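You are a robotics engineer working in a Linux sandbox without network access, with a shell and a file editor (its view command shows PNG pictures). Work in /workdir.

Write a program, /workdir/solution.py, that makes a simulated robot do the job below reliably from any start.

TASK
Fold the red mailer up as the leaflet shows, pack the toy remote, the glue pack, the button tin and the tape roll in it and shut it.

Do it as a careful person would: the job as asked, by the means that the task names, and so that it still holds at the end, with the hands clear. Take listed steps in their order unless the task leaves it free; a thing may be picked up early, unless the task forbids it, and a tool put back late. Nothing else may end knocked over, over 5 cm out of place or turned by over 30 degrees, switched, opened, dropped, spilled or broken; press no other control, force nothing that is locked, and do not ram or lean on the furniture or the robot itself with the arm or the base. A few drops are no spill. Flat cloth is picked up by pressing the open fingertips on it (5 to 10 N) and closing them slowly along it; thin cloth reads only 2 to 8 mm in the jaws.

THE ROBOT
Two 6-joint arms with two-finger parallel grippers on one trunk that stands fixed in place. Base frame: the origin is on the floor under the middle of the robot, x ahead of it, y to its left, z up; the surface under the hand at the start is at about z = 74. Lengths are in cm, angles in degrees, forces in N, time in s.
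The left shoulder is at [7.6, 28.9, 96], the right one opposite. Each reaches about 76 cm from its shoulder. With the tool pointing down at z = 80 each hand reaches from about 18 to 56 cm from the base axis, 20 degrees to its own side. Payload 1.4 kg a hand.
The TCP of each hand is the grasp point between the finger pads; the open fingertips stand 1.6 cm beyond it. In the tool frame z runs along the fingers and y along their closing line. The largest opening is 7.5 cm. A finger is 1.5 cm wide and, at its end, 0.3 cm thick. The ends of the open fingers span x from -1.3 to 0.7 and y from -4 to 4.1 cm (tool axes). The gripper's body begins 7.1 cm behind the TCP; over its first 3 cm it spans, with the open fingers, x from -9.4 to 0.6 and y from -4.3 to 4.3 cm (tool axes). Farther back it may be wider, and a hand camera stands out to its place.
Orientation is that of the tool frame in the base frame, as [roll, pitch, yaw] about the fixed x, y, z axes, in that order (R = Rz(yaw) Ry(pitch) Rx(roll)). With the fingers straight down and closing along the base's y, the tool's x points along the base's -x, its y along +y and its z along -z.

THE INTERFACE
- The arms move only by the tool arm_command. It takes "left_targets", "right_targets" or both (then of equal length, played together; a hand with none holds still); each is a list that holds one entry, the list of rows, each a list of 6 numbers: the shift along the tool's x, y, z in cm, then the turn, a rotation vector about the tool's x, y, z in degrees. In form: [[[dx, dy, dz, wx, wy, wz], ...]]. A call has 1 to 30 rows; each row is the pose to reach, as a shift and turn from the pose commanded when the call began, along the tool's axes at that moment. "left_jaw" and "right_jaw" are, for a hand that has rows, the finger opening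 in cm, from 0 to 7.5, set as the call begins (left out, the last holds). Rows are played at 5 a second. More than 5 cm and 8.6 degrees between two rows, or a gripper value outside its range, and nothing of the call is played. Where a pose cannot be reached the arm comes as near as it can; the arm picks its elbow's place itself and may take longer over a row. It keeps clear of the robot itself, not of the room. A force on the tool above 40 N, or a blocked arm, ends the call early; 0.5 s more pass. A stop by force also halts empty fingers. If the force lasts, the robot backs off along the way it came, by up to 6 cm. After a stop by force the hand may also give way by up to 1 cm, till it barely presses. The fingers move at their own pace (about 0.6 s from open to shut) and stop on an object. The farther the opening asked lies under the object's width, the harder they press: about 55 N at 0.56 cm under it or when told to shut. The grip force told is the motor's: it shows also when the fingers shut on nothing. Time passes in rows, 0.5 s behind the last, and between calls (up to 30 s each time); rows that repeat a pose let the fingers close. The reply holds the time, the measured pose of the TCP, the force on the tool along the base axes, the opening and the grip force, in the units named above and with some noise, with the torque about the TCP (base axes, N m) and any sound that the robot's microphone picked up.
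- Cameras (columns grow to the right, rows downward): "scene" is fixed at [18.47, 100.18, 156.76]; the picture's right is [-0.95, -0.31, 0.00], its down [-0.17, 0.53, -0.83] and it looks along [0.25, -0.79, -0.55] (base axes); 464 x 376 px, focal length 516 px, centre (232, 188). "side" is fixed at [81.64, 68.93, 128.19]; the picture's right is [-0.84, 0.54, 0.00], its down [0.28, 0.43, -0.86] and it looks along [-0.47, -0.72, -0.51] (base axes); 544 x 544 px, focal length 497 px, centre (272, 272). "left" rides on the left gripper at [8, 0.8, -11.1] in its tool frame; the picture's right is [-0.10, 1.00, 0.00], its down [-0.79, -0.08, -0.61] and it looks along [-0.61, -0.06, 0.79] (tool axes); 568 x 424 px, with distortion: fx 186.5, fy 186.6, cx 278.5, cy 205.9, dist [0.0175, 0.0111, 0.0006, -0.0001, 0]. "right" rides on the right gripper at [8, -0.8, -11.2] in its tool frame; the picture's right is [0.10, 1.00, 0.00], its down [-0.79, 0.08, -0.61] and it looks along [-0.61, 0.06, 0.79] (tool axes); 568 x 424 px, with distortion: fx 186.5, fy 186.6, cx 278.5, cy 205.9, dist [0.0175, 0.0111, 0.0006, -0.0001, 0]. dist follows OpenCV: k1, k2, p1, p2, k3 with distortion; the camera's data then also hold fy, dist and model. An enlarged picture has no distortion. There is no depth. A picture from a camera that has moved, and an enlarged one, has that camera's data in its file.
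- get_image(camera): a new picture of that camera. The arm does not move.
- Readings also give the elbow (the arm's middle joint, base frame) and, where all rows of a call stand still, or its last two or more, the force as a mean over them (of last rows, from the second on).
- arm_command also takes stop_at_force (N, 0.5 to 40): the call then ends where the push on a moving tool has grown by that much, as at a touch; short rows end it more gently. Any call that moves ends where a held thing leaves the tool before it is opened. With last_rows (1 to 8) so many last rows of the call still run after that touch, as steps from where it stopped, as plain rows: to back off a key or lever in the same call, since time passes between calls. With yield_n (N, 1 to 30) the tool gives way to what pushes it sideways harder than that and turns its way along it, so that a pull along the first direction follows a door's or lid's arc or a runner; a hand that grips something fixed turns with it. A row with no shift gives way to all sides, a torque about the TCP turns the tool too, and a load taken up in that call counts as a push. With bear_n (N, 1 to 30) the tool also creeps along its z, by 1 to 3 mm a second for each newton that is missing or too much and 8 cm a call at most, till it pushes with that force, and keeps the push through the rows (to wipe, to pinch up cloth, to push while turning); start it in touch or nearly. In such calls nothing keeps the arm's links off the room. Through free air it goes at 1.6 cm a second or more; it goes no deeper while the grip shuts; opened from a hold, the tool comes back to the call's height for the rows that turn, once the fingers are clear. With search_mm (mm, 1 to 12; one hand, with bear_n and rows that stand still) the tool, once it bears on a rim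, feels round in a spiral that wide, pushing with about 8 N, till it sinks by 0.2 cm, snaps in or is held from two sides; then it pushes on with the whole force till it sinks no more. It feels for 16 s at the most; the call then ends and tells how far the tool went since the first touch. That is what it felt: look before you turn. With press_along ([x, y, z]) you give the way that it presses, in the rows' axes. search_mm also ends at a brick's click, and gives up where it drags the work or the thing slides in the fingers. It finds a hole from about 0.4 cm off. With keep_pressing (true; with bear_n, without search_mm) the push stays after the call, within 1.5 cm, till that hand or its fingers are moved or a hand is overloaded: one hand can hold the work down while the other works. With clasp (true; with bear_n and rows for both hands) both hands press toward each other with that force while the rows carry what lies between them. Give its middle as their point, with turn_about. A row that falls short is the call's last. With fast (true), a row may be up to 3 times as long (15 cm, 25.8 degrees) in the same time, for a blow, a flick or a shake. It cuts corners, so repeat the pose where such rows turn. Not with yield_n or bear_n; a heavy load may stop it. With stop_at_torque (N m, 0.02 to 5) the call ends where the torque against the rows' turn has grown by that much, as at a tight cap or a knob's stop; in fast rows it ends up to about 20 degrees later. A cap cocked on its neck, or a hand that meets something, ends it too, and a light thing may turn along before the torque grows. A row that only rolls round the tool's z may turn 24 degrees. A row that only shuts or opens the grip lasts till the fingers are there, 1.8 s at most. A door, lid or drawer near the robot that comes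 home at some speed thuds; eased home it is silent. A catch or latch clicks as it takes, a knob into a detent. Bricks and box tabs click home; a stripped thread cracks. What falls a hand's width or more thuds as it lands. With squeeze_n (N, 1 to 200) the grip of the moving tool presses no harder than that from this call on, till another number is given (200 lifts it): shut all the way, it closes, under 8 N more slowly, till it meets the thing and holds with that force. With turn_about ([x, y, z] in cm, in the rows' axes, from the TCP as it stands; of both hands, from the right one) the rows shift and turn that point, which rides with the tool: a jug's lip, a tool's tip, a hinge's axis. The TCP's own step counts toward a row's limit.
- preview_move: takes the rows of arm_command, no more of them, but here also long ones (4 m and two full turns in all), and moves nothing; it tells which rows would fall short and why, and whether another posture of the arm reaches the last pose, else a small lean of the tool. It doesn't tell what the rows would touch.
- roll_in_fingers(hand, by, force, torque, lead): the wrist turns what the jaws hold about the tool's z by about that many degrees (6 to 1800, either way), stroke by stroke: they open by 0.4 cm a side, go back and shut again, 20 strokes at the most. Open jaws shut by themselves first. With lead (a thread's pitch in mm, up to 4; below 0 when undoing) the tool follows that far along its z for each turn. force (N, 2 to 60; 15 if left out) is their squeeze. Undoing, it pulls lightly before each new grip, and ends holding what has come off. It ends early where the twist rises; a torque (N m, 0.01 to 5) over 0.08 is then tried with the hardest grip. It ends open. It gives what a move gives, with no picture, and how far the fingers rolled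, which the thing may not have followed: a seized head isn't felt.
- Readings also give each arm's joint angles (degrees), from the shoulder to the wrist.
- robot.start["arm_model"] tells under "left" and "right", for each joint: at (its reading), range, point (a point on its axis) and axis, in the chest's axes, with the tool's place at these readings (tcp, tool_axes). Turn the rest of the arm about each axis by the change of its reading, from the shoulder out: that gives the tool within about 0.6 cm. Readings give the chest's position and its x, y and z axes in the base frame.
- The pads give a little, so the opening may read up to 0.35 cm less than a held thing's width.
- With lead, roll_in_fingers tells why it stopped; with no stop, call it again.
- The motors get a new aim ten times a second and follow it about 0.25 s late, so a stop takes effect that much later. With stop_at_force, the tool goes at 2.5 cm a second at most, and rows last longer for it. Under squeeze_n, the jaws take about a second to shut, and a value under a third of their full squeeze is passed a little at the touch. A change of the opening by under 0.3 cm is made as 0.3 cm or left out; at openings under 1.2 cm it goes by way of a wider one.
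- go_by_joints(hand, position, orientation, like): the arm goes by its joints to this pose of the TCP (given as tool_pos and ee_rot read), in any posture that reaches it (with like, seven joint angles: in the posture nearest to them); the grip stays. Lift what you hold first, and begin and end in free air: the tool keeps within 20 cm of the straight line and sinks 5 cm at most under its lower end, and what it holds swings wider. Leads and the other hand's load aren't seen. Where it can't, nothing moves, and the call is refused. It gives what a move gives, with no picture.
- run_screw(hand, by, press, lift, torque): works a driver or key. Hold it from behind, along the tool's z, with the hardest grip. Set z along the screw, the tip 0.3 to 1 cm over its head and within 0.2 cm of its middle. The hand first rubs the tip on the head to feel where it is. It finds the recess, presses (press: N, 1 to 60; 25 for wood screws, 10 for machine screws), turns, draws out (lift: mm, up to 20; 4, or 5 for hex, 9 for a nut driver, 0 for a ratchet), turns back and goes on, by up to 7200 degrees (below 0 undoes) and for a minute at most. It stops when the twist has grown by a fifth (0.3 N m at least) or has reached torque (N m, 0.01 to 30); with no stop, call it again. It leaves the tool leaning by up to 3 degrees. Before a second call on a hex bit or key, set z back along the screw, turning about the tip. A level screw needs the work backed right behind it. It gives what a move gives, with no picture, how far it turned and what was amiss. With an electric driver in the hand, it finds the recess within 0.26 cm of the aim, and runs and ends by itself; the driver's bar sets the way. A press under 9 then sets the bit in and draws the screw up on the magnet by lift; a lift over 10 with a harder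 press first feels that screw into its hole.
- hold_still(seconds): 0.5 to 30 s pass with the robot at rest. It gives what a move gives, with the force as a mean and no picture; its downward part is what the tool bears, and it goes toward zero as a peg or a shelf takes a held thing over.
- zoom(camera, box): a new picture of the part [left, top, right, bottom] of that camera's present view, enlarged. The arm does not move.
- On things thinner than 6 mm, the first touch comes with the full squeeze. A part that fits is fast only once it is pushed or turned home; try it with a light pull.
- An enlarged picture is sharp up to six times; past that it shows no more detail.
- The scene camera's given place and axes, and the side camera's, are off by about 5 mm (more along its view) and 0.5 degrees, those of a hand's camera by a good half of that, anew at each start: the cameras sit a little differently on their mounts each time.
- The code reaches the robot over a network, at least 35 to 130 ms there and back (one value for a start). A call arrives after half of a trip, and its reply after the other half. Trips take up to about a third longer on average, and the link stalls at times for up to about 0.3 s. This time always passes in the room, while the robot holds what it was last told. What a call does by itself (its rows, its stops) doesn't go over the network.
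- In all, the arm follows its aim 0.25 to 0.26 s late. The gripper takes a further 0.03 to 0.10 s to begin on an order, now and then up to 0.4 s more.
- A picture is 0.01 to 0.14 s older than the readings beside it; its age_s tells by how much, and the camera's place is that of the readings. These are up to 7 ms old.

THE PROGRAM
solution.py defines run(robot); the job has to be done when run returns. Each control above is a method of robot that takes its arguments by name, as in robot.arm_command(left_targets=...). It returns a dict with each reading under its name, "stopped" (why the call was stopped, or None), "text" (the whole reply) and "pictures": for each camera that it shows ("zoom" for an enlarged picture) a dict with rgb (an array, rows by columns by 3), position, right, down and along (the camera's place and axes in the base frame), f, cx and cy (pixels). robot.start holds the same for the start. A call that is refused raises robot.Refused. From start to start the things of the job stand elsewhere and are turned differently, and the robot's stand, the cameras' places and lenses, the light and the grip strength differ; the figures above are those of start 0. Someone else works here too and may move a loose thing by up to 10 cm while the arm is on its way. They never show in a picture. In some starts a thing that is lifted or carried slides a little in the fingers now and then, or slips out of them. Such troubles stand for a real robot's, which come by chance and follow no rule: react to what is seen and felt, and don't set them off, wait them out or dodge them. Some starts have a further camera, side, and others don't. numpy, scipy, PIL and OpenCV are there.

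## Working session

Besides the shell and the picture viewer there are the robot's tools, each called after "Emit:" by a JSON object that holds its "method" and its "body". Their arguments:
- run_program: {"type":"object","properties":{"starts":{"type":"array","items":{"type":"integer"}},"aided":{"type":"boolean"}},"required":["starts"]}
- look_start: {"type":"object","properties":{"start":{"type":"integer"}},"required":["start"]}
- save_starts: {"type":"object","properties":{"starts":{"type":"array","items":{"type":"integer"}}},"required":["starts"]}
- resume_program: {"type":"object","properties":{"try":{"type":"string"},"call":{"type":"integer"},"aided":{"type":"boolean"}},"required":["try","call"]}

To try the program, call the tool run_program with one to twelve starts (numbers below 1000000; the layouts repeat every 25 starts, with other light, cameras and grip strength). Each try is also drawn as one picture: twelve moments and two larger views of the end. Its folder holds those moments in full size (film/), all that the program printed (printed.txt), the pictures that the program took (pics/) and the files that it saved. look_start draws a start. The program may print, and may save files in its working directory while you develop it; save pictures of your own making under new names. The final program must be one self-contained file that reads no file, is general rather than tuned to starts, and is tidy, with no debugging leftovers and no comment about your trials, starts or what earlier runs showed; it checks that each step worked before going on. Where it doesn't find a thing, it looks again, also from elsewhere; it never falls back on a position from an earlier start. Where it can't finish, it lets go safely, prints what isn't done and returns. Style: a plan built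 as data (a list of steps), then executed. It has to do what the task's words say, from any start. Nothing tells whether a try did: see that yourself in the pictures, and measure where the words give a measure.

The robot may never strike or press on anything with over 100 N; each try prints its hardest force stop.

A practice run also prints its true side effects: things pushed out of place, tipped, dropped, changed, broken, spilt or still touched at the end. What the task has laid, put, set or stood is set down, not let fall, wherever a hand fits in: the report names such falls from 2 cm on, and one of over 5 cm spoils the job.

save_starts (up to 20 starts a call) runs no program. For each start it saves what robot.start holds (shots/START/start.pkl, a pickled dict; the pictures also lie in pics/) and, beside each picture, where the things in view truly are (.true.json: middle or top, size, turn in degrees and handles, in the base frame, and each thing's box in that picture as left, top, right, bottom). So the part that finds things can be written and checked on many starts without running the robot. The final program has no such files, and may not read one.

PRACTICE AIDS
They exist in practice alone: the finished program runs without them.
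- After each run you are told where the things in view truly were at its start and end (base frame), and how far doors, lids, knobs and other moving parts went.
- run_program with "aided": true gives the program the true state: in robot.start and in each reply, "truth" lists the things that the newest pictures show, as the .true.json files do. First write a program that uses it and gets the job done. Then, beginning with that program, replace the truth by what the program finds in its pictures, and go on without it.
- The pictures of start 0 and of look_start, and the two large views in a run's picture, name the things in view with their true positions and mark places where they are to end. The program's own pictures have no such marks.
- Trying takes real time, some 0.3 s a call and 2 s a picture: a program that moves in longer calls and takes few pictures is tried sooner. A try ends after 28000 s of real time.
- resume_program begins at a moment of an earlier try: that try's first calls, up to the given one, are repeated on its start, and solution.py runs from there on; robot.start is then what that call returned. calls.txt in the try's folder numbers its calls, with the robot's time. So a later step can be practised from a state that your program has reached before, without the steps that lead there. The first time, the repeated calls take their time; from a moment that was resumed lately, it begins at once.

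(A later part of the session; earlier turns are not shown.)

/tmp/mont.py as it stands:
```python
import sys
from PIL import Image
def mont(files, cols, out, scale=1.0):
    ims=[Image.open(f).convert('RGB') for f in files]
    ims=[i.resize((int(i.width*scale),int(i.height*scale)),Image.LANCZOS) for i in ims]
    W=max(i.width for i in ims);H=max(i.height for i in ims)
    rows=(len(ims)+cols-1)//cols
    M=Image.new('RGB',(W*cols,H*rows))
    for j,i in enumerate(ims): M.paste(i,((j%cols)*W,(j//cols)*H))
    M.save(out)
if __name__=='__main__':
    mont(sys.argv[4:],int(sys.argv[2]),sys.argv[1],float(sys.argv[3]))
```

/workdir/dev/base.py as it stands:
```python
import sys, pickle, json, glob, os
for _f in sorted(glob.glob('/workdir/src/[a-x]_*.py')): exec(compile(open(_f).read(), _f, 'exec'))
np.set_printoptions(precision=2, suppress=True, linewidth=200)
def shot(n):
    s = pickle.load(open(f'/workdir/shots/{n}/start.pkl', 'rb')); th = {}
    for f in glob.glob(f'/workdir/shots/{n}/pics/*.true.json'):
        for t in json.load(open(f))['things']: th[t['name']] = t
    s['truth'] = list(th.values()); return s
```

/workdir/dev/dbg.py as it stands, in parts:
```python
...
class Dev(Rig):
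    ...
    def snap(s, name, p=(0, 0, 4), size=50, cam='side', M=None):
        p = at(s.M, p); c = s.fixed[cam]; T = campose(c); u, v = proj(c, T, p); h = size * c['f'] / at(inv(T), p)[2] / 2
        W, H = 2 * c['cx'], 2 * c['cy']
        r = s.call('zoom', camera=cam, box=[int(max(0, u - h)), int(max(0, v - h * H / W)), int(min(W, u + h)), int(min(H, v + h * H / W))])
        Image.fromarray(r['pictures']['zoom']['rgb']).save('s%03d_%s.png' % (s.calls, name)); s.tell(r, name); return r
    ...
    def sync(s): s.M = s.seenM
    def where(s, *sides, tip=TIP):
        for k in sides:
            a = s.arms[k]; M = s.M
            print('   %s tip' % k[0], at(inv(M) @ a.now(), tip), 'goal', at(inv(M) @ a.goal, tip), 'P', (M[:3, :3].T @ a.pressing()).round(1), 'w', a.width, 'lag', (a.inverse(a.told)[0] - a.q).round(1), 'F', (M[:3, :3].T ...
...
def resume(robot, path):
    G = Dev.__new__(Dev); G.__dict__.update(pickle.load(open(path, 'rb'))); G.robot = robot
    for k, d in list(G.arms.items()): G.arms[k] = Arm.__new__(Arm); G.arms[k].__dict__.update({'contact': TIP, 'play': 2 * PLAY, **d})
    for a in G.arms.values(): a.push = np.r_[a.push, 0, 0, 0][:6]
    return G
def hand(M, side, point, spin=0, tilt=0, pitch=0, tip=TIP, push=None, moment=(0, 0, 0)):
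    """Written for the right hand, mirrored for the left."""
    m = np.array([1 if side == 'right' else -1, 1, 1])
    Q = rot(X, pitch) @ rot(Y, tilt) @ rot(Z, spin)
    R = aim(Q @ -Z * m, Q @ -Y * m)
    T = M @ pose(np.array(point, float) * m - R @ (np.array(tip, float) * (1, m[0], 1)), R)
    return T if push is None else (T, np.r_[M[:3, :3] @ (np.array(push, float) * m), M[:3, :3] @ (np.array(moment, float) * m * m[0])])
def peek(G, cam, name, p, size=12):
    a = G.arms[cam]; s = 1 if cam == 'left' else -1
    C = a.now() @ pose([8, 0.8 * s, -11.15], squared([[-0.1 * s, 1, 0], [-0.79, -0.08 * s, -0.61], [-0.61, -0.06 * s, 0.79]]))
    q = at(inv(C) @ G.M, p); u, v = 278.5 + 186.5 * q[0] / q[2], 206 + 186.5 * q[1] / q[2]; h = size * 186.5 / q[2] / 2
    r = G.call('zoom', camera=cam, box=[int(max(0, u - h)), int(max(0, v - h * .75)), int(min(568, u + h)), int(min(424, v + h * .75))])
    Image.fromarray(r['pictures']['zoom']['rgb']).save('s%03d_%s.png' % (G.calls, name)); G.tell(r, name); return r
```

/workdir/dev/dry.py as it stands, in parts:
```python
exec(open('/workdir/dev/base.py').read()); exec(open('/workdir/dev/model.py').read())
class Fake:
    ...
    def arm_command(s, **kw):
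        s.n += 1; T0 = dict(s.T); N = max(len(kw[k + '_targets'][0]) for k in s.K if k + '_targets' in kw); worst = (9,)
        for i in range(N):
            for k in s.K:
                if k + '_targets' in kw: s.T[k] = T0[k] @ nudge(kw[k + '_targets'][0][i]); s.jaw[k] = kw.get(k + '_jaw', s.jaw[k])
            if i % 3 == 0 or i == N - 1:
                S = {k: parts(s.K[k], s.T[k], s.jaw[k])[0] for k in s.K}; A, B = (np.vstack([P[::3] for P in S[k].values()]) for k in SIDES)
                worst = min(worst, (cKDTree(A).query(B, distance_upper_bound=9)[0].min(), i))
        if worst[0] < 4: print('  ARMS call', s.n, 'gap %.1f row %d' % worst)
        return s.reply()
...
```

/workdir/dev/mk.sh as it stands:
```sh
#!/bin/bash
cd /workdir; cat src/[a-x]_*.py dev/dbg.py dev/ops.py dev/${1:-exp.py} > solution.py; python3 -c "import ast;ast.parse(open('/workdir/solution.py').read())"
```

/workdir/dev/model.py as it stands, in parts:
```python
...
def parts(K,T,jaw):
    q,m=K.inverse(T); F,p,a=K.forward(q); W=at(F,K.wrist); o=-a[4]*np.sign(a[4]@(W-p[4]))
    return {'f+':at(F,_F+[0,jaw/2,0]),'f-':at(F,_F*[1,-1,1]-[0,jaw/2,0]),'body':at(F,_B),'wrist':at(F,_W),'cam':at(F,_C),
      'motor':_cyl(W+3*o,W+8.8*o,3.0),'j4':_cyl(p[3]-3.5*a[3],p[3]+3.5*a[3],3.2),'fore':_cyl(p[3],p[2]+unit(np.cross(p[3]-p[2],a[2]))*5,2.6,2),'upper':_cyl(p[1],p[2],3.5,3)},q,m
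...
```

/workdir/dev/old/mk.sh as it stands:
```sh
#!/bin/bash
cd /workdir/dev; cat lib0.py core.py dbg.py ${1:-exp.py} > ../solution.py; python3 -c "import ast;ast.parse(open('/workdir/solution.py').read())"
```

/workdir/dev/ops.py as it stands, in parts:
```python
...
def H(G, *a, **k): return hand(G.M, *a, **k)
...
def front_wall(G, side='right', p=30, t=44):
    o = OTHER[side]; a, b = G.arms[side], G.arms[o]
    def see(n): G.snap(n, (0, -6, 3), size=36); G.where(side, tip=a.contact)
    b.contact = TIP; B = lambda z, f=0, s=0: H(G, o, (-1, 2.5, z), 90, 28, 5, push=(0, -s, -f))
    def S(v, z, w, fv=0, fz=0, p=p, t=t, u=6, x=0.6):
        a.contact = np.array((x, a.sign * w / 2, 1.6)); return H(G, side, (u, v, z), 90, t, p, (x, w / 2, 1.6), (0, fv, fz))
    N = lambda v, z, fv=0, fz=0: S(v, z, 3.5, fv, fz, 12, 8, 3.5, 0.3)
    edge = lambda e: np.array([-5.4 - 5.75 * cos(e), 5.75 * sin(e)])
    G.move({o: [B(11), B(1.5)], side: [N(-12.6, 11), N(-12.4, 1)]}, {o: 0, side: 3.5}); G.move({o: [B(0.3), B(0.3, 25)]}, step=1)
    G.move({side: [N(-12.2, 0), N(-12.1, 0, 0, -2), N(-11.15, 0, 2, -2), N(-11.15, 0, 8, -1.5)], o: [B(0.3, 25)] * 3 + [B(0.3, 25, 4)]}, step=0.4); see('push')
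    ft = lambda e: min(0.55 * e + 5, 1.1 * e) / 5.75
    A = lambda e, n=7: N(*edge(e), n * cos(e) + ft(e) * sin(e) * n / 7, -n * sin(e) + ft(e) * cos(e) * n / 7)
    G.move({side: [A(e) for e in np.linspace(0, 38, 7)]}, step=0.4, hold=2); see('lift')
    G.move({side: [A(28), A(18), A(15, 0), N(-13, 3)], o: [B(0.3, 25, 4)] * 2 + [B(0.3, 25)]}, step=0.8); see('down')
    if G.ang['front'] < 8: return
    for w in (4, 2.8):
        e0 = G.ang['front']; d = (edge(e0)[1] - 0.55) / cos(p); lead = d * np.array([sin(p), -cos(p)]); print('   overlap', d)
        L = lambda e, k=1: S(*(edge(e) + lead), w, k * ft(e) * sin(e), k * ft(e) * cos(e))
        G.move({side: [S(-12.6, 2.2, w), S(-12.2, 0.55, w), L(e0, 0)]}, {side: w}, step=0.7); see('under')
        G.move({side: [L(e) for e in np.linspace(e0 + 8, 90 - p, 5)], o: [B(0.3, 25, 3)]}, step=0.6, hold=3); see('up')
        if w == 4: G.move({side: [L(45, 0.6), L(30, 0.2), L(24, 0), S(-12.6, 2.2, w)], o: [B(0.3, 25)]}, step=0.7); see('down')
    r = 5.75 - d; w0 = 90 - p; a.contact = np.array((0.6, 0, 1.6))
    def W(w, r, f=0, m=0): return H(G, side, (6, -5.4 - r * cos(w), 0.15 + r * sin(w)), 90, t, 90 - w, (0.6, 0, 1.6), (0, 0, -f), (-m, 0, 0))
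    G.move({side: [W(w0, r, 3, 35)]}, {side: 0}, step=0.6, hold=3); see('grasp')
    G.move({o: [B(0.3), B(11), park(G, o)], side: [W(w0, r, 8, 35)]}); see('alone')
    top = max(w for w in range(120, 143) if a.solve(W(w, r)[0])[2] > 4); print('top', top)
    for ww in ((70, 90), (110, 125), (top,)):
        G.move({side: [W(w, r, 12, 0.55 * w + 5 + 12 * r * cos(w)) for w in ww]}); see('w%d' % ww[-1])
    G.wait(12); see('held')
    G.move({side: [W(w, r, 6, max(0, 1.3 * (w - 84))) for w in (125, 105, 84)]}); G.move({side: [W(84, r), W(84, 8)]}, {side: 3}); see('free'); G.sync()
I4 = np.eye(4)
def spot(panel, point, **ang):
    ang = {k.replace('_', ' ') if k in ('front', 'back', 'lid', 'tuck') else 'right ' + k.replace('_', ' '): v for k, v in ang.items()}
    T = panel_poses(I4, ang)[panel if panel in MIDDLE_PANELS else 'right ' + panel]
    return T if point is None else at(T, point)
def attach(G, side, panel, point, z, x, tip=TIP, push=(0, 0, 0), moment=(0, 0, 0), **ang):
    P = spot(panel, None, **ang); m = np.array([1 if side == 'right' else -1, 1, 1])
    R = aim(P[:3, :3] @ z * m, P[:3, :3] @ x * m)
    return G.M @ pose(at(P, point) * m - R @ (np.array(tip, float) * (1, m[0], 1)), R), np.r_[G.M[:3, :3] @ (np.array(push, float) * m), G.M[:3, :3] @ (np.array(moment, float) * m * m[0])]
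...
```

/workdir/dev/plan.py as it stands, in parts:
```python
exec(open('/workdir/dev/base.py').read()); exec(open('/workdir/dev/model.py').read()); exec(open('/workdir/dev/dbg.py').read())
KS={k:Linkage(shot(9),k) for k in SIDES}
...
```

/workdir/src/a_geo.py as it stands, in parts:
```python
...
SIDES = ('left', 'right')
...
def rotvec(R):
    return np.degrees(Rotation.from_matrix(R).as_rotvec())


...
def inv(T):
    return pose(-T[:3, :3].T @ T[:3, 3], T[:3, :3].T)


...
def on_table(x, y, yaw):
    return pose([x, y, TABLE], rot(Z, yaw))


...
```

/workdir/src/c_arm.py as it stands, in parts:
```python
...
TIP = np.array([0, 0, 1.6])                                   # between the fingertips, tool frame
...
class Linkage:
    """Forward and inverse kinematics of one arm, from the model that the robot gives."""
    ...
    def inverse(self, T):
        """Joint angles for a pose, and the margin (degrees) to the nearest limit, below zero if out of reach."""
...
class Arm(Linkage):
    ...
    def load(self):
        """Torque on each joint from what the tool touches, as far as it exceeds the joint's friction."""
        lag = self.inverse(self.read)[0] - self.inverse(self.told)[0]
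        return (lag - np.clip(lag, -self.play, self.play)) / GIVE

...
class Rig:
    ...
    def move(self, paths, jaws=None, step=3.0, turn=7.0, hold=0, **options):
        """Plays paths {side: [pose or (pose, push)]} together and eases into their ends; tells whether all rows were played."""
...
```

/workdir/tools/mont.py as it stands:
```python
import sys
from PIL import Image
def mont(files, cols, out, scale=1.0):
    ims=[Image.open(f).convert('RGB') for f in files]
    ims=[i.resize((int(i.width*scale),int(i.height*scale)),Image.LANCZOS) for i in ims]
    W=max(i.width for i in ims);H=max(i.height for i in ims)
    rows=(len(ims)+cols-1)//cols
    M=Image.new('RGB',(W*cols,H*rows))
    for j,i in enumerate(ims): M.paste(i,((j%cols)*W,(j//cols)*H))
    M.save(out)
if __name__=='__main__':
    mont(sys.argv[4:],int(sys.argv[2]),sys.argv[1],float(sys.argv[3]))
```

```bash
cd /workdir; cat > dev/q.py <<'E'
exec(open('/workdir/dev/base.py').read()); exec(open('/workdir/dev/model.py').read())
_d=open('/workdir/dev/dbg.py').read(); exec(_d[_d.index('def hand('):_d.index('def peek(')])
_o=open('/workdir/dev/ops.py').read(); I4=np.eye(4); exec(_o[_o.index('def spot('):_o.index('def attach(')])
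KS={k:Linkage(shot(9),k) for k in SIDES}
import itertools
def cloud(k,T,jaw):
    pp,q,m=parts(KS[k],T,jaw); return np.vstack([P[::2] for P in pp.values()]),m
def armgap(A,B): return min(cKDTree(a).query(b,distance_upper_bound=12)[0].min() for a in A for b in B)
E
python3 - <<'E'
exec(open('/workdir/dev/q.py').read())
M=on_table(36,0,-90)
for uA,tA in ((3.5,8),(3.5,25),(6,25),(6,44)):
    A=[cloud('right',hand(M,'right',(uA,v,z),90,tA,12,(0.5,1.75,1.6)),3.5) for v,z in ((-11.1,0),(-9.9,3.5))]+[cloud('right',hand(M,'right',(6,-7.5,3),90,44,30,(0.6,1.4,1.6)),2.8)]
    res=[]
    for u,v,spin,tilt,pitch in itertools.product((-3,-1,1),(2,4.5),(0,45,90),(15,30,40),(-15,0)):
        B,m=cloud('left',hand(M,'left',(u,v,0.3),spin,tilt,pitch),0)
        if m>5: res.append((round(armgap([a[0] for a in A],[B]),1),u,v,spin,tilt,pitch,round(m)))
    print(uA,tA,[round(a[1]) for a in A]); [print('  ',u,sorted([r for r in res if r[1]==u])[::-1][:4]) for u in (-3,-1,1)]
E
```

```text
3.5 8 [52, 55, 12]
   -3 [(np.float64(7.6), -3, 4.5, 90, 40, -15, 48), (np.float64(7.2), -3, 4.5, 90, 30, -15, 45), (np.float64(6.6), -3, 4.5, 45, 40, -15, 47), (np.float64(6.1), -3, 4.5, 45, 40, 0, 55)]
   -1 [(np.float64(8.4), -1, 4.5, 90, 40, -15, 47), (np.float64(8.0), -1, 4.5, 90, 30, -15, 46), (np.float64(8.0), -1, 4.5, 45, 40, -15, 47), (np.float64(7.2), -1, 4.5, 45, 30, -15, 39)]
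   1 [(np.float64(9.5), 1, 4.5, 45, 40, -15, 46), (np.float64(8.6), 1, 4.5, 45, 30, -15, 42), (np.float64(8.5), 1, 4.5, 90, 40, -15, 47), (np.float64(8.4), 1, 4.5, 90, 30, -15, 46)]
3.5 25 [35, 39, 12]
   -3 [(np.float64(9.6), -3, 4.5, 45, 40, -15, 47), (np.float64(8.5), -3, 4.5, 90, 40, -15, 48), (np.float64(8.4), -3, 4.5, 45, 30, -15, 33), (np.float64(8.2), -3, 4.5, 90, 30, -15, 45)]
   -1 [(np.float64(10.4), -1, 4.5, 45, 40, -15, 47), (np.float64(9.9), -1, 4.5, 45, 30, -15, 39), (np.float64(8.8), -1, 4.5, 90, 40, -15, 47), (np.float64(8.6), -1, 4.5, 45, 40, 0, 54)]
   1 [(np.float64(10.9), 1, 4.5, 45, 40, -15, 46), (np.float64(10.6), 1, 4.5, 45, 30, -15, 42), (np.float64(9.5), 1, 4.5, 45, 15, -15, 19), (np.float64(9.1), 1, 4.5, 45, 40, 0, 53)]
6 25 [31, 34, 12]
   -3 [(np.float64(10.2), -3, 4.5, 45, 40, -15, 47), (np.float64(9.8), -3, 4.5, 45, 30, -15, 33), (np.float64(8.8), -3, 4.5, 90, 40, -15, 48), (np.float64(8.5), -3, 4.5, 90, 30, -15, 45)]
   -1 [(np.float64(11.0), -1, 4.5, 45, 40, -15, 47), (np.float64(10.7), -1, 4.5, 45, 30, -15, 39), (np.float64(9.8), -1, 4.5, 45, 15, -15, 11), (np.float64(9.3), -1, 4.5, 45, 40, 0, 54)]
   1 [(np.float64(11.5), 1, 4.5, 45, 40, -15, 46), (np.float64(11.1), 1, 4.5, 45, 30, -15, 42), (np.float64(10.6), 1, 4.5, 45, 15, -15, 19), (np.float64(10.1), 1, 4.5, 45, 40, 0, 53)]
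6 44 [17, 21, 12]
   -3 [(np.float64(10.2), -3, 4.5, 45, 40, -15, 47), (np.float64(9.8), -3, 4.5, 45, 30, -15, 33), (np.float64(9.3), -3, 4.5, 90, 40, -15, 48), (np.float64(9.2), -3, 4.5, 0, 40, -15, 46)]
   -1 [(np.float64(11.3), -1, 4.5, 45, 40, -15, 47), (np.float64(10.9), -1, 4.5, 0, 40, -15, 46), (np.float64(10.7), -1, 4.5, 45, 30, -15, 39), (np.float64(9.9), -1, 4.5, 90, 40, -15, 47)]
   1 [(np.float64(inf), 1, 4.5, 45, 40, -15, 46), (np.float64(inf), 1, 4.5, 0, 40, -15, 46), (np.float64(11.9), 1, 4.5, 45, 30, -15, 42), (np.float64(11.6), 1, 4.5, 0, 40, 0, 52)]
```

```bash
cd /workdir; sed -i 's/H(G, o, (-1, 2.5, z), 90, 28, 5, push/H(G, o, (-1, 4, z), 45, 30, -12, push/; s/S(v, z, 3.5, fv, fz, 12, 8, 3.5, 0.3)/S(v, z, 3.5, fv, fz, 12, 12, 3.5, 0.6)/' dev/ops.py; bash dev/mk.sh; python3 dev/dry.py 9 | grep -E "IK|ARMS|Error"
```

```text
  ARMS call 56 gap 3.6 row 27
  ARMS call 57 gap 3.6 row 0
  ARMS call 59 gap 3.7 row 0
  ARMS call 69 gap 3.2 row 27
  ARMS call 70 gap 3.2 row 0
  ARMS call 72 gap 3.3 row 0
```

Emit:
{"method": "resume_program", "body": {"try": "025_start9", "call": 14, "aided": true}}

```text
start 9: the program ran to its end; ended at 43 s after 9 calls; force stops 0; side effects: mailer is still touched; picture: runs/037_start9/film.png
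truly, at the start (base frame, cm): red mailer middle [42.2, 4.6, 74.1], turned -92.0 degrees; toy remote middle [46.3, 36.3, 75.7], turned -5.0 degrees; red mailer inside top [42.6, 4.6, 74.3], turned -92.0 degrees; glue pack middle [49.2, -38.2, 75.8], turned -130.0 degrees; button tin middle [39.8, -32.4, 75.8], turned -122.0 degrees; tape roll middle [33.4, 37.8, 75.7], turned 83.0 degrees; red mailer right front ear middle [33.6, -8.0, 74.1], turned to -0.0 degrees (shut 90.0, open 0.0); red mailer right wall top middle [41.7, -12.4, 74.1], turned to 0.0 degrees (shut 90.0, open 0.0); red mailer right outer wall middle [41.8, -9.2, 74.1], turned to -0.0 degrees (shut 90.0, open 0.0); red mailer right inner wall middle [41.5, -15.6, 74.1], turned to 0.0 degrees (shut 90.0, open 0.0); red mailer left front ear middle [34.5, 17.7, 74.1], turned to -0.0 degrees (shut 90.0, open 0.0); red mailer front wall middle [34.0, 4.9, 74.1], turned to -0.0 degrees (shut 90.0, open 0.0); red mailer right back ear middle [50.0, -8.6, 74.1], turned to 0.0 degrees (shut 90.0, open 0.0); red mailer left outer wall middle [42.7, 18.3, 74.1], turned to -0.0 degrees (shut 90.0, open 0.0); red mailer left wall top middle [42.8, 21.6, 74.1], turned to 0.0 degrees (shut 90.0, open 0.0); red mailer left inner wall middle [42.9, 24.7, 74.1], turned to 0.0 degrees (shut 90.0, open 0.0)
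truly, at the end (base frame, cm): red mailer middle [39.0, 2.5, 74.1], turned -90.0 degrees; toy remote middle [46.3, 36.3, 75.7], turned -5.0 degrees; red mailer inside top [39.4, 2.5, 74.3], turned -90.0 degrees; glue pack middle [49.2, -38.2, 75.8], turned -130.0 degrees; button tin middle [39.8, -32.4, 75.8], turned -122.0 degrees; tape roll middle [33.4, 37.8, 75.7], turned 83.0 degrees; red mailer back wall middle [47.3, 2.4, 74.1], turned to 0.0 degrees (shut 90.0, open 0.0); red mailer front wall middle [30.7, 2.6, 74.2], turned to 0.2 degrees (shut 90.0, open 0.0); red mailer lid middle [55.4, 2.4, 74.1], turned to -0.0 degrees (shut 90.0, open 0.0); red mailer right back ear middle [47.0, -10.4, 74.2], turned to 0.0 degrees (shut 90.0, open 0.0); red mailer left back ear middle [47.2, 15.3, 74.2], turned to 0.0 degrees (shut 90.0, open 0.0); red mailer right outer wall middle [38.9, -11.2, 74.2], turned to 0.0 degrees (shut 90.0, open 0.0); red mailer left outer wall middle [39.1, 16.3, 74.2], turned to 0.0 degrees (shut 90.0, open 0.0); red mailer right inner wall middle [38.8, -17.7, 74.2], turned to -0.0 degrees (shut 90.0, open 0.0); red mailer right lid wing middle [55.4, -9.4, 74.2], turned to 0.0 degrees (shut 90.0, open 0.0); red mailer right wall top middle [38.9, -14.5, 74.2], turned to -0.0 degrees (shut 90.0, open 0.0)
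truly, parts that move: red mailer right front ear turns from 90 (shut) to 0 (open) degrees: -0 at the start, -0 to -0 on the way, 0 at the end; red mailer right wall top turns from 90 (shut) to 0 (open) degrees: 0 at the start, 0 to 0 on the way, -0 at the end; red mailer right outer wall turns from 90 (shut) to 0 (open) degrees: -0 at the start, -0 to -0 on the way, 0 at the end; red mailer right inner wall turns from 90 (shut) to 0 (open) degrees: 0 at the start, 0 to 0 on the way, -0 at the end; red mailer left front ear turns from 90 (shut) to 0 (open) degrees: -0 at the start, -0 to -0 on the way, 0 at the end; red mailer front wall turns from 90 (shut) to 0 (open) degrees: -0 at the start, -0 to 0.2 on the way, 0.2 at the end; red mailer right back ear turns from 90 (shut) to 0 (open) degrees: 0 at the start, 0 to 0 on the way, 0 at the end; red mailer left outer wall turns from 90 (shut) to 0 (open) degrees: -0 at the start, -0 to -0 on the way, 0 at the end
  [18 push]  (39.0, 2.5, 74.1, -90.0, 0)
   r tip [  3.9  -11.34  -0.17] goal [  3.5  -11.15  -0.  ] P [-0.5  8.  -0.4] w 3.56 lag [-2.   0.  -2.2 -8.2  8.8 -2.9] F [  2.1 -11.2   1.7]
  !! call 19 right hand out of reach, approached as far as the arm can: row 8 (row 8: the arm would meet the other arm; short by 0.4 cm and 0.0 degrees)
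  [20 lift]  (39.0, 2.5, 74.1, -90.0, 0)
   r tip [ 2.28 -5.65  4.15] goal [ 2.31 -5.78  4.  ] P [-1.2  1.4 -4.7] w 3.49 lag [ 0.   0.1 -0.1  0.1  0.   0. ] F [-0.8  0.3 -0.8]
  [22 down]  (39.0, 2.5, 74.1, -90.0, 0)
   r tip [  3.17 -12.11   3.99] goal [  3.5 -13.    3. ] P [-0.9 -0.3 -3.8] w 3.49 lag [ 0.7 -0.1  1.2  0.7 -0.3  1.6] F [-4.   3.3 -2.7]
```

```bash
cd /workdir; d=$(ls -d runs/* | tail -1); cut -c1-150 $d/printed.txt | head -46
```

```text
  [18 push]  (39.0, 2.5, 74.1, -90.0, 0)
   r tip [  3.9  -11.34  -0.17] goal [  3.5  -11.15  -0.  ] P [-0.5  8.  -0.4] w 3.56 lag [-2.   0.  -2.2 -8.2  8.8 -2.9] F [  2.1 -11.2   1.7]
  !! call 19 right hand out of reach, approached as far as the arm can: row 8 (row 8: the arm would meet the other arm; short by 0.4 cm and 0.0 degree
  [20 lift]  (39.0, 2.5, 74.1, -90.0, 0)
   r tip [ 2.28 -5.65  4.15] goal [ 2.31 -5.78  4.  ] P [-1.2  1.4 -4.7] w 3.49 lag [ 0.   0.1 -0.1  0.1  0.   0. ] F [-0.8  0.3 -0.8]
  [22 down]  (39.0, 2.5, 74.1, -90.0, 0)
   r tip [  3.17 -12.11   3.99] goal [  3.5 -13.    3. ] P [-0.9 -0.3 -3.8] w 3.49 lag [ 0.7 -0.1  1.2  0.7 -0.3  1.6] F [-4.   3.3 -2.7]
```

```bash
cd /workdir; sed -i 's/if worst\[0\] < 4: print/if worst[0] < float(os.environ.get("GAP", 4)): print/' dev/dry.py; GAP=8 python3 dev/dry.py 9 | grep -E "IK|ARMS|Error" | head; python3 tools/mont.py /tmp/m.png 3 0.9 runs/037_start9/s0*.png
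```

```text
  ARMS call 15 gap 7.1 row 9
  ARMS call 17 gap 4.8 row 8
  ARMS call 19 gap 4.6 row 12
  ARMS call 21 gap 5.3 row 0
  ARMS call 56 gap 3.6 row 27
  ARMS call 57 gap 3.6 row 0
  ARMS call 59 gap 3.7 row 0
  ARMS call 69 gap 3.2 row 27
  ARMS call 70 gap 3.2 row 0
  ARMS call 72 gap 3.3 row 0
```

View /tmp/m.png

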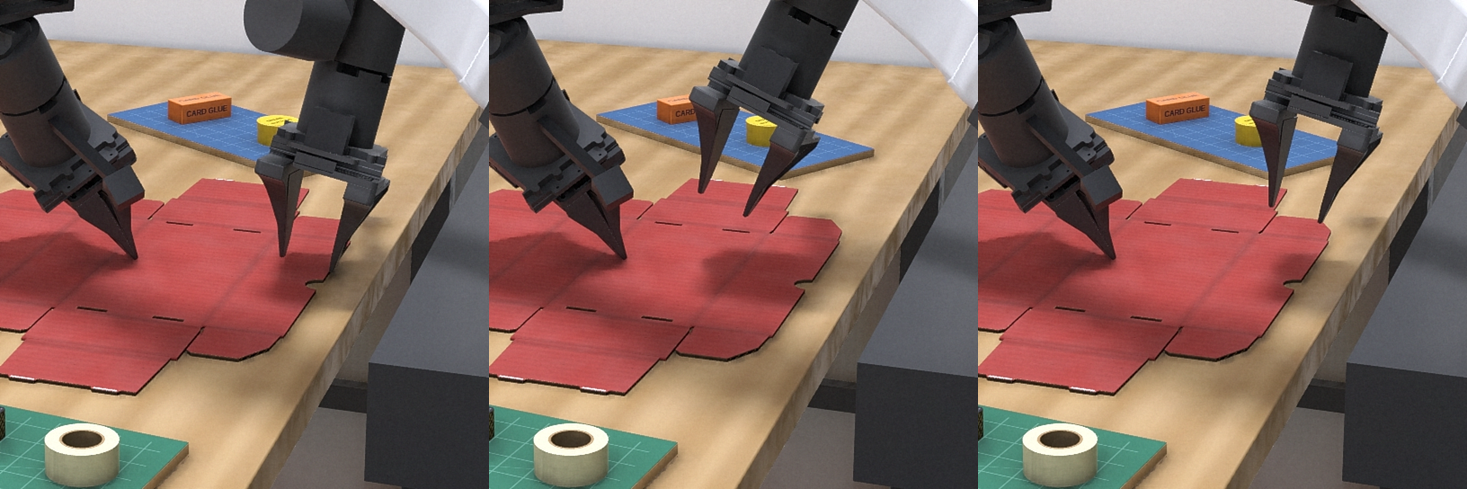

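```bash
cd /workdir; sed -i 's/parts(s.K\[k\], s.T\[k\], s.jaw\[k\])\[0\]/parts(s.K[k], s.T[k], 7.5)[0]/' dev/dry.py; GAP=4 python3 dev/dry.py 9 | grep -E "IK|ARMS|Error" | head; cat > dev/t1.py <<'E'
def run(robot):
    G = resume(robot, '/workdir/runs/025_start9/state_drag.pkl')
    side, o = 'right', 'left'; a, b = G.arms[side], G.arms[o]
    def see(n): G.snap(n, (3.5, -11, 1), size=12); G.where(side, tip=a.contact)
    b.contact = TIP; B = lambda z, f=0, s=0: H(G, o, (0, 4.5, z), 45, 35, -15, push=(0, -s, -f))
    G.move({o: [B(11), B(1.5)]}, {o: 0}); G.move({o: [B(0.3), B(0.3, 25, 2)]}, step=1)
    for p, t, w in ((12, 0, 3.5), (5, 0, 7.5), (20, 0, 3.5), (12, 6, 3.5), (12, -6, 3.5), (30, 0, 3.5)):
        print('== p', p, 't', t); a.contact = np.array((0, w / 2, 1.6))
        N = lambda v, z, fv=0, fz=0: H(G, side, (3.5, v, z), 90, t, p, (0, w / 2, 1.6), (0, fv, fz))
        G.move({side: [N(-12.6, 5), N(-12.4, 1)]}, {side: w})
        G.move({side: [N(-12.2, 0), N(-12.1, 0, 0, -2), N(-11.15, 0, 2, -2), N(-11.15, 0, 6, -1.5)]}, step=0.4); see('push')
        G.move({side: [N(-11.15, 0, 5, 0), N(-11.13, 0.3, 5, 0.6)]}, step=0.2); see('l3')
        G.move({side: [N(-11.07, 0.9, 5, 1.4)]}, step=0.2); see('l9')
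        G.move({side: [N(-11.15, 0.3, 3, 0), N(-11.15, 0.3), N(-12.6, 2)]}, step=0.8); G.snap('down'); G.sync()
E
bash dev/mk.sh t1.py; python3 dev/dry.py 9 | grep -E "IK|ARMS|Error"
```

```text
  ARMS call 19 gap 3.7 row 12
  ARMS call 56 gap 3.6 row 27
  ARMS call 57 gap 3.6 row 0
  ARMS call 59 gap 3.7 row 0
  ARMS call 69 gap 3.2 row 27
  ARMS call 70 gap 3.2 row 0
  ARMS call 72 gap 3.3 row 0
  ARMS call 15 gap 1.1 row 9
  ARMS call 16 gap 1.6 row 0
  ARMS call 27 gap 3.8 row 7
  ARMS call 29 gap 3.6 row 2
  ARMS call 31 gap 3.5 row 3
```

```bash
cd /workdir; sed -i 's/    G.move({o: \[B(11), B(1.5)\]}, {o: 0});/    G.move({side: H(G, side, (6, -12, 9), 90, 10, 10)}); G.move({o: [B(11), B(1.5)]}, {o: 0});/' dev/t1.py; bash dev/mk.sh t1.py; python3 dev/dry.py 9 | grep -E "IK|ARMS|Error"
```

```text
  ARMS call 28 gap 3.8 row 7
  ARMS call 30 gap 3.6 row 2
  ARMS call 32 gap 3.5 row 3
```

Emit:
{"method": "resume_program", "body": {"try": "025_start9", "call": 14, "aided": true}}

```text
start 9: the program ran to its end; ended at 85 s after 57 calls; force stops 0; side effects: mailer is still touched; picture: runs/038_start9/film.png
truly, at the start (base frame, cm): red mailer middle [42.2, 4.6, 74.1], turned -92.0 degrees; toy remote middle [46.3, 36.3, 75.7], turned -5.0 degrees; red mailer inside top [42.6, 4.6, 74.3], turned -92.0 degrees; glue pack middle [49.2, -38.2, 75.8], turned -130.0 degrees; button tin middle [39.8, -32.4, 75.8], turned -122.0 degrees; tape roll middle [33.4, 37.8, 75.7], turned 83.0 degrees; red mailer right front ear middle [33.6, -8.0, 74.1], turned to -0.0 degrees (shut 90.0, open 0.0); red mailer right wall top middle [41.7, -12.4, 74.1], turned to 0.0 degrees (shut 90.0, open 0.0); red mailer right outer wall middle [41.8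, -9.2, 74.1], turned to -0.0 degrees (shut 90.0, open 0.0); red mailer right inner wall middle [41.5, -15.6, 74.1], turned to 0.0 degrees (shut 90.0, open 0.0); red mailer left front ear middle [34.5, 17.7, 74.1], turned to -0.0 degrees (shut 90.0, open 0.0); red mailer front wall middle [34.0, 4.9, 74.1], turned to -0.0 degrees (shut 90.0, open 0.0); red mailer right back ear middle [50.0, -8.6, 74.1], turned to 0.0 degrees (shut 90.0, open 0.0); red mailer left outer wall middle [42.7, 18.3, 74.1], turned to -0.0 degrees (shut 90.0, open 0.0); red mailer left wall top middle [42.8, 21.6, 74.1], turned to 0.0 degrees (shut 90.0, open 0.0); red mailer left inner wall middle [42.9, 24.7, 74.1], turned to 0.0 degrees (shut 90.0, open 0.0)
truly, at the end (base frame, cm): red mailer middle [39.0, 2.5, 74.1], turned -90.0 degrees; toy remote middle [46.3, 36.3, 75.7], turned -5.0 degrees; red mailer inside top [39.4, 2.5, 74.3], turned -90.0 degrees; glue pack middle [49.2, -38.2, 75.8], turned -130.0 degrees; button tin middle [39.8, -32.4, 75.8], turned -122.0 degrees; tape roll middle [33.4, 37.8, 75.7], turned 83.0 degrees; red mailer back wall middle [47.3, 2.4, 74.1], turned to 0.0 degrees (shut 90.0, open 0.0); red mailer front wall middle [30.7, 2.6, 74.2], turned to 1.0 degrees (shut 90.0, open 0.0); red mailer right front ear middle [30.7, -10.3, 74.2], turned to 0.0 degrees (shut 90.0, open 0.0); red mailer lid middle [55.4, 2.4, 74.1], turned to -0.0 degrees (shut 90.0, open 0.0); red mailer left back ear middle [47.2, 15.3, 74.2], turned to 0.0 degrees (shut 90.0, open 0.0); red mailer left outer wall middle [39.1, 16.3, 74.2], turned to 0.0 degrees (shut 90.0, open 0.0); red mailer right back ear middle [47.0, -10.4, 74.2], turned to 0.0 degrees (shut 90.0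, open 0.0); red mailer right outer wall middle [38.9, -11.2, 74.2], turned to 0.0 degrees (shut 90.0, open 0.0); red mailer left lid wing middle [55.6, 14.2, 74.2], turned to 0.0 degrees (shut 90.0, open 0.0); red mailer left wall top middle [39.1, 19.5, 74.2], turned to -0.0 degrees (shut 90.0, open 0.0)
truly, parts that move: red mailer right front ear turns from 90 (shut) to 0 (open) degrees: -0 at the start, -0 to -0 on the way, 0 at the end; red mailer right wall top turns from 90 (shut) to 0 (open) degrees: 0 at the start, 0 to 0 on the way, -0 at the end; red mailer right outer wall turns from 90 (shut) to 0 (open) degrees: -0 at the start, -0 to -0 on the way, 0 at the end; red mailer right inner wall turns from 90 (shut) to 0 (open) degrees: 0 at the start, 0 to 0 on the way, -0 at the end; red mailer left front ear turns from 90 (shut) to 0 (open) degrees: -0 at the start, -0 to -0 on the way, 0 at the end; red mailer front wall turns from 90 (shut) to 0 (open) degrees: -0 at the start, -0 to 7.1 on the way, 1 at the end; red mailer right back ear turns from 90 (shut) to 0 (open) degrees: 0 at the start, 0 to 0 on the way, 0 at the end; red mailer left outer wall turns from 90 (shut) to 0 (open) degrees: -0 at the start, -0 to -0 on the way, 0 at the end
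3.22] P [-0.5 -1.9  0.3] w 3.49 lag [ 0.1 -0.   0.   0.  -0.  -0. ] F [-4.5  2.7 -1.9]
  !! call 48 right hand out of reach, approached as far as the arm can: row 1 (row 1: the arm would meet the other arm; short by 1.3 cm and 2.0 degrees)
  [49 l3] front=1 (39.0, 2.5, 74.1, -90.0, 0)
   r tip [  2.85 -10.25   2.82] goal [  2.92 -10.55   3.02] P [-0.1  0.2 -4.2] w 3.49 lag [ 0.1 -0.   0.1 -0.1 -0.  -0. ] F [-3.6  4.4 -2.4]
  !! call 50 right hand out of reach, approached as far as the arm can: row 1 (row 1: the arm would meet the other arm; short by 1.0 cm and 1.0 degrees)
  [51 l9] front=1 (39.0, 2.5, 74.1, -90.0, 0)
   r tip [  2.85 -10.25   2.83] goal [  2.95 -10.57   2.98] P [ 0.5 -0.2 -0.3] w 3.49 lag [ 0.1 -0.   0.1 -0.1 -0.  -0. ] F [-5.   3.6 -2.3]
  !! call 52 right hand out of reach, approached as far as the arm can: row 1 (row 1: the arm would meet the other arm; short by 1.2 cm and 6.0 degrees)
  [53 down] front=1 (39.0, 2.5, 74.1, -90.0, 0)
== p 12 t -6
  !! call 54 right hand out of reach, approached as far as the arm can: row 1 (row 1: the arm would meet the other arm; short by 2.7 cm and 8.0 degrees)
  [56 push] front=1 (39.0, 2.5, 74.1, -90.0, 0)
   r tip [ 2.71 -7.88  0.89] goal [  3.5  -11.15  -0.  ] P [-0.1  0.4  0.6] w 3.49 lag [-0.7  1.7 -1.8 -1.   1.7 -1.3] F [ 2.7 -2.4  0. ]
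  [58 l3] front=1 (39.0, 2.5, 74.1, -90.0, 0)
   r tip [ 2.88 -7.77  2.1 ] goal [  3.5  -11.13   0.3 ] P [-0.4  0.1 -1.3] w 3.49 lag [-0.5 -0.2 -1.5  0.3  0.2 -0.9] F [ 0.5 -0.1 -2.9]
  !! call 59 right hand out of reach, approached as far as the arm can: row 3 (row 3: the arm would meet the other arm; short by 0.5 cm and 0.0 degrees)
  [60 l9] front=1 (39.0, 2.5, 74.1, -90.0, 0)
   r tip [ 3.   -7.8   2.19] goal [ 3.05 -7.83  2.16] P [-0.5 -0.6 -4.5] w 3.49 lag [-0.  -0.   0.   0.  -0.1  0. ] F [-0.1 -0.4 -3.2]
  [62 down] front=1 (39.0, 2.5, 74.1, -90.0, 0)
== p 30 t 0
  [65 push] front=1 (39.0, 2.5, 74.1, -90.0, 0)
   r tip [ 2.61 -7.76  2.3 ] goal [  3.5  -11.15   0.  ] P [-0.7 -0.4 -1.8] w 3.49 lag [ 0.1  2.2 -0.1 -1.5  1.2 -0.2] F [ 2.2 -1.2  0.7]
  [67 l3] front=1 (39.0, 2.5, 74.1, -90.0, 0)
   r tip [ 2.38 -7.55  3.5 ] goal [  3.5  -11.13   0.3 ] P [-1.1 -0.2 -3. ] w 3.49 lag [ 0.2  0.6 -0.   0.1  0.7 -0.1] F [ 0.6 -0.1 -2.9]
  [69 l9] front=1 (39.0, 2.5, 74.1, -90.0, 0)
   r tip [ 2.39 -7.4   4.13] goal [  3.5  -11.07   0.9 ] P [-1.1 -0.1 -2.9] w 3.49 lag [ 0.1  0.1  0.2 -0.1  0.7 -0.3] F [ 0.1  0.3 -3. ]
  [71 down] front=1 (39.0, 2.5, 74.1, -90.0, 0)
```

```bash
cd /workdir; d=$(ls -d runs/* | tail -1); cut -c1-150 $d/printed.txt | head -30;  python3 tools/mont.py /tmp/m.png 6 0.48 $d/s0*{push,l9}.png
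```

```text
== p 12 t 0
  [20 push]  (39.0, 2.5, 74.1, -90.0, 0)
   r tip [  3.68 -11.26  -0.15] goal [  3.5  -11.15   0.  ] P [-0.2  6.  -0.2] w 3.56 lag [-1.8  0.5 -1.9 -5.7  6.3 -2.3] F [ 1.9 -9.6  1.2]
  [22 l3] front=2 (39.0, 2.5, 74.1, -90.0, 0)
   r tip [  3.58 -11.18   0.09] goal [  3.5  -11.13   0.3 ] P [-0.2  5.1  1.4] w 3.56 lag [-1.5 -2.5 -1.8 -3.1  5.3 -2.2] F [ 0.3 -6.3 -4.6]
  [24 l9] front=7 (39.0, 2.5, 74.2, -90.0, 0)
   r tip [  3.64 -11.18   0.59] goal [  3.5  -11.07   0.9 ] P [-0.2  5.2  2.2] w 3.56 lag [-1.6 -2.9 -1.8 -3.1  5.6 -2.3] F [ 0.8 -6.5 -5.7]
  [26 down] front=1 (39.0, 2.5, 74.1, -90.0, 0)
== p 5 t 0
  !! call 27 right hand out of reach, approached as far as the arm can: row 2 (row 2: the arm would meet the other arm; short by 1.9 cm and 2.0 degree
  [29 push] front=1 (39.0, 2.5, 74.1, -90.0, 0)
   r tip [ 2.33 -6.73  1.02] goal [  3.5  -11.15  -0.  ] P [-0.5  0.2 -2.2] w 7.49 lag [-0.1  1.7 -0.8 -1.8  2.4 -0.2] F [ 2.6 -2.7 -0.1]
  !! call 30 right hand out of reach, approached as far as the arm can: row 2 (row 2: the arm would meet the other arm; short by 0.7 cm and 0.0 degree
  [31 l3] front=1 (39.0, 2.5, 74.1, -90.0, 0)
   r tip [ 2.72 -6.99  1.12] goal [ 2.72 -6.99  1.12] P [-0.7 -0.5 -5.9] w 7.49 lag [ 0.   0.  -0.1  0.   0.   0.1] F [ 1.7 -1.  -1.7]
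  !! call 32 right hand out of reach, approached as far as the arm can: row 1 (row 1: the arm would meet the other arm; short by 1.6 cm and 2.0 degree
  [33 l9] front=1 (39.0, 2.5, 74.1, -90.0, 0)
   r tip [ 2.76 -7.01  1.14] goal [ 2.76 -6.95  1.14] P [0.5 1.7 0.5] w 7.49 lag [ 0.   0.  -0.1  0.1 -0.   0.1] F [ 1.1 -1.3 -3. ]
  [35 down] front=1 (39.0, 2.5, 74.1, -90.0, 0)
== p 20 t 0
  !! call 36 right hand out of reach, approached as far as the arm can: row 1 (row 1: the arm would meet the other arm; short by 0.6 cm and 5.0 degree
  !! call 37 right hand out of reach, approached as far as the arm can: row 1 (row 1: the arm would meet the other arm; short by 1.1 cm and 3.0 degree
  [38 push] front=1 (39.0, 2.5, 74.1, -90.0, 0)
   r tip [  2.83 -10.19   2.82] goal [  2.85 -10.58   3.24] P [-0.5 -1.9  0.2] w 3.49 lag [ 0. -0. -0.  0. -0.  0.] F [-4.4  4.8 -2.3]
  !! call 39 right hand out of reach, approached as far as the arm can: row 1 (row 1: the arm would meet the other arm; short by 1.8 cm and 2.0 degree
  [40 l3] front=1 (39.0, 2.5, 74.1, -90.0, 0)
   r tip [  2.83 -10.2    2.83] goal [  2.83 -10.46   3.07] P [-0.2  0.3 -3.6] w 3.49 lag [ 0. -0. -0.  0. -0.  0.] F [-5.3  3.2 -1.8]
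  !! call 41 right hand out of reach, approached as far as the arm can: row 1 (row 1: the arm would meet the other arm; short by 0.9 cm and 1.0 degree
  [42 l9] front=1 (39.0, 2.5, 74.1, -90.0, 0)
   r tip [  2.83 -10.21   2.83] goal [  2.87 -10.5    3.02] P [ 0.5 -0.1 -0.2] w 3.49 lag [ 0.  -0.1  0.   0.  -0.  -0. ] F [-4.4  4.8 -1.4]
```

```bash
cd /workdir; cat > dev/t1.py <<'E'
def run(robot):
    G = Dev(robot); M = on_table(36, 0, -90); rng = np.random.default_rng(int(abs(robot.start['left_tool_pos'][0]) * 100)); out = []
    def rows(k, Ts): return [[[*D[:3, 3].tolist(), *rotvec(D[:3, :3]).tolist()] for D in (inv(G.arms[k].read) @ T for T in Ts)]]
    n = 0
    while n < 220:
        par = {k: ((0, rng.uniform(-9, 9), rng.uniform(1, 9)), rng.choice([0, 0, 90, 90, rng.uniform(-90, 100)]), rng.uniform(-5, 40), rng.uniform(-20, 40)) for k in SIDES}
        us = np.r_[17, np.linspace(12, -4, 28)]
        P = {k: [hand(M, k, np.add(par[k][0], (u, 0, 0)), *par[k][1:]) for u in us] for k in SIDES}
        if min(G.arms[k].inverse(T)[1] for k in SIDES for T in P[k][::4]) < 8: continue
        n += 1
        try: r = robot.preview_move(**{k + '_targets': rows(k, P[k]) for k in SIDES})
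        except robot.Refused as e: print('refused', e); continue
        if n < 4: print(r['text'])
        out.append((P, r['text']))
    pickle.dump(out, open('prev.pkl', 'wb'))
E
bash dev/mk.sh t1.py
```

```text
(no output)
```

Emit:
{"method": "run_program", "body": {"starts": [9], "aided": true}}

```text
start 9: the program ran to its end; ended at 15 s after 220 calls; force stops 0; side effects: none; picture: runs/039_start9/film.png
truly, at the start (base frame, cm): red mailer middle [42.2, 4.6, 74.1], turned -92.0 degrees; toy remote middle [46.3, 36.3, 75.7], turned -5.0 degrees; red mailer inside top [42.6, 4.6, 74.3], turned -92.0 degrees; glue pack middle [49.2, -38.2, 75.8], turned -130.0 degrees; button tin middle [39.8, -32.4, 75.8], turned -122.0 degrees; tape roll middle [33.4, 37.8, 75.7], turned 83.0 degrees; red mailer right front ear middle [33.6, -8.0, 74.1], turned to -0.0 degrees (shut 90.0, open 0.0); red mailer right wall top middle [41.7, -12.4, 74.1], turned to 0.0 degrees (shut 90.0, open 0.0); red mailer right outer wall middle [41.8, -9.2, 74.1], turned to -0.0 degrees (shut 90.0, open 0.0); red mailer right inner wall middle [41.5, -15.6, 74.1], turned to 0.0 degrees (shut 90.0, open 0.0); red mailer left front ear middle [34.5, 17.7, 74.1], turned to -0.0 degrees (shut 90.0, open 0.0); red mailer front wall middle [34.0, 4.9, 74.1], turned to -0.0 degrees (shut 90.0, open 0.0); red mailer right back ear middle [50.0, -8.6, 74.1], turned to 0.0 degrees (shut 90.0, open 0.0); red mailer left outer wall middle [42.7, 18.3, 74.1], turned to -0.0 degrees (shut 90.0, open 0.0); red mailer left wall top middle [42.8, 21.6, 74.1], turned to 0.0 degrees (shut 90.0, open 0.0); red mailer left inner wall middle [42.9, 24.7, 74.1], turned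 to 0.0 degrees (shut 90.0, open 0.0)
truly, at the end (base frame, cm): red mailer middle [42.2, 4.6, 74.1], turned -92.0 degrees; toy remote middle [46.3, 36.3, 75.7], turned -5.0 degrees; red mailer inside top [42.6, 4.6, 74.3], turned -92.0 degrees; glue pack middle [49.2, -38.2, 75.8], turned -130.0 degrees; button tin middle [39.8, -32.4, 75.8], turned -122.0 degrees; tape roll middle [33.4, 37.8, 75.7], turned 83.0 degrees; red mailer right front ear middle [33.6, -8.0, 74.1], turned to -0.0 degrees (shut 90.0, open 0.0); red mailer right wall top middle [41.7, -12.4, 74.1], turned to 0.0 degrees (shut 90.0, open 0.0); red mailer right outer wall middle [41.8, -9.2, 74.1], turned to -0.0 degrees (shut 90.0, open 0.0); red mailer right inner wall middle [41.5, -15.6, 74.1], turned to 0.0 degrees (shut 90.0, open 0.0); red mailer left front ear middle [34.5, 17.7, 74.1], turned to -0.0 degrees (shut 90.0, open 0.0); red mailer front wall middle [34.0, 4.9, 74.1], turned to -0.0 degrees (shut 90.0, open 0.0); red mailer right back ear middle [50.0, -8.6, 74.1], turned to 0.0 degrees (shut 90.0, open 0.0); red mailer left outer wall middle [42.7, 18.3, 74.1], turned to -0.0 degrees (shut 90.0, open 0.0); red mailer left wall top middle [42.8, 21.6, 74.1], turned to 0.0 degrees (shut 90.0, open 0.0); red mailer left inner wall middle [42.9, 24.7, 74.1], turned to 0.0 degrees (shut 90.0, open 0.0)
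truly, parts that move: red mailer right front ear turns from 90 (shut) to 0 (open) degrees: -0 at the start, -0 to -0 on the way, -0 at the end; red mailer right wall top turns from 90 (shut) to 0 (open) degrees: 0 at the start, 0 to 0 on the way, 0 at the end; red mailer right outer wall turns from 90 (shut) to 0 (open) degrees: -0 at the start, -0 to -0 on the way, -0 at the end; red mailer right inner wall turns from 90 (shut) to 0 (open) degrees: 0 at the start, 0 to 0 on the way, 0 at the end; red mailer left front ear turns from 90 (shut) to 0 (open) degrees: -0 at the start, -0 to -0 on the way, -0 at the end; red mailer front wall turns from 90 (shut) to 0 (open) degrees: -0 at the start, -0 to -0 on the way, -0 at the end; red mailer right back ear turns from 90 (shut) to 0 (open) degrees: 0 at the start, 0 to 0 on the way, 0 at the end; red mailer left outer wall turns from 90 (shut) to 0 (open) degrees: -0 at the start, -0 to -0 on the way, -0 at the end
every row is in reach
right hand would fall short: row 17 (row 17: the arm would meet the other arm; short by 0.6 cm and 0.0 degrees; no clear posture reaches the last pose from here; it does with the tool turned by [0.0, -30.0, 0.0] degrees about the base axes)
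every row is in reach
```

```bash
cd /workdir; python3 - <<'E'
exec(open('/workdir/dev/q.py').read())
D=pickle.load(open('runs/039_start9/prev.pkl','rb')); import collections
res=collections.defaultdict(list); other=collections.Counter()
def near(P,i):
    S={k:parts(KS[k],P[k][i],7.5)[0] for k in SIDES}
    return min((cKDTree(A).query(B)[0].min(),a,b) for a,A in S['left'].items() for b,B in S['right'].items())
for P,t in D:
    m=re.findall(r'row (\d+): ([^;]*)',t)
    if not m: g=near(P,28); res['ok'].append(round(g[0],1)); continue
    r,why=min((int(a),b) for a,b in m); other[why]+=1
    if 'other arm' in why and r>2:
        g=near(P,r-2); res[tuple(sorted(x[0] if x in('f+','f-') else x for x in g[1:]))].append(round(g[0],1))
print(other)
for k,v in res.items(): print(k,np.array(sorted(v)))
E
```

```text
Counter({'the arm would meet the other arm': 70, "the arm would meet the robot's body": 13})
ok [0.  0.  0.  0.  0.  0.  0.  0.  0.  0.  0.  0.  0.  0.  0.  0.  0.  0.  0.  0.  0.  0.  0.1 0.1 0.1 0.1 0.1 0.1 0.1 0.1 0.1 0.1 0.1 0.1 0.1 0.1 0.1 0.1 0.1 0.1 0.1 0.1 0.1 0.1 0.1 0.1 0.1 0.1 0.1
 0.1 0.1 0.1 0.1 0.1 0.1 0.1 0.1 0.1 0.1 0.1 0.1 0.1 0.1 0.1 0.1 0.1 0.1 0.1 0.1 0.1 0.1 0.1 0.1 0.1 0.1 0.1 0.1 0.1 0.1 0.1 0.1 0.1 0.1 0.1 0.1 0.1 0.1 0.1 0.1 0.1 0.1 0.1 0.1 0.1 0.1 0.1 0.1 0.1
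 0.1 0.1 0.1 0.1 0.1 0.1 0.1 0.1 0.2 0.2 0.2 0.2 0.2 0.2 0.2 0.2 0.2 0.3 0.3 0.3 0.3 0.3 0.4 0.4 0.7 0.8 1.1 1.1 1.2 1.4 1.5 1.6 1.6 2.4 2.8 2.9 3.4 4.4 6.1]
('body', 'cam') [0.1 0.2 2. ]
('cam', 'motor') [0.4 0.5]
('cam', 'f') [0.1 0.1 0.1 0.1 0.1]
('f', 'f') [0.  0.  0.  0.  0.  0.  0.  0.1 0.1 0.1 0.1 0.1 0.1 0.1 0.1 0.1 0.1 0.1 0.1 0.1 0.2 0.2 0.6]
('body', 'f') [0.  0.  0.  0.  0.  0.  0.1 0.1 0.1 0.1 0.1 0.1 0.1 0.1 0.1 0.2]
('f', 'wrist') [0.1 0.1 0.1 0.1 0.1 0.2 0.3 0.5 0.8 1.1]
('cam', 'wrist') [0.1 0.2 0.2]
('body', 'body') [0.  0.1]
('motor', 'motor') [1.1 1.3 1.4 1.4]
('j4', 'motor') [1.4]
('motor', 'upper') [3.]
```

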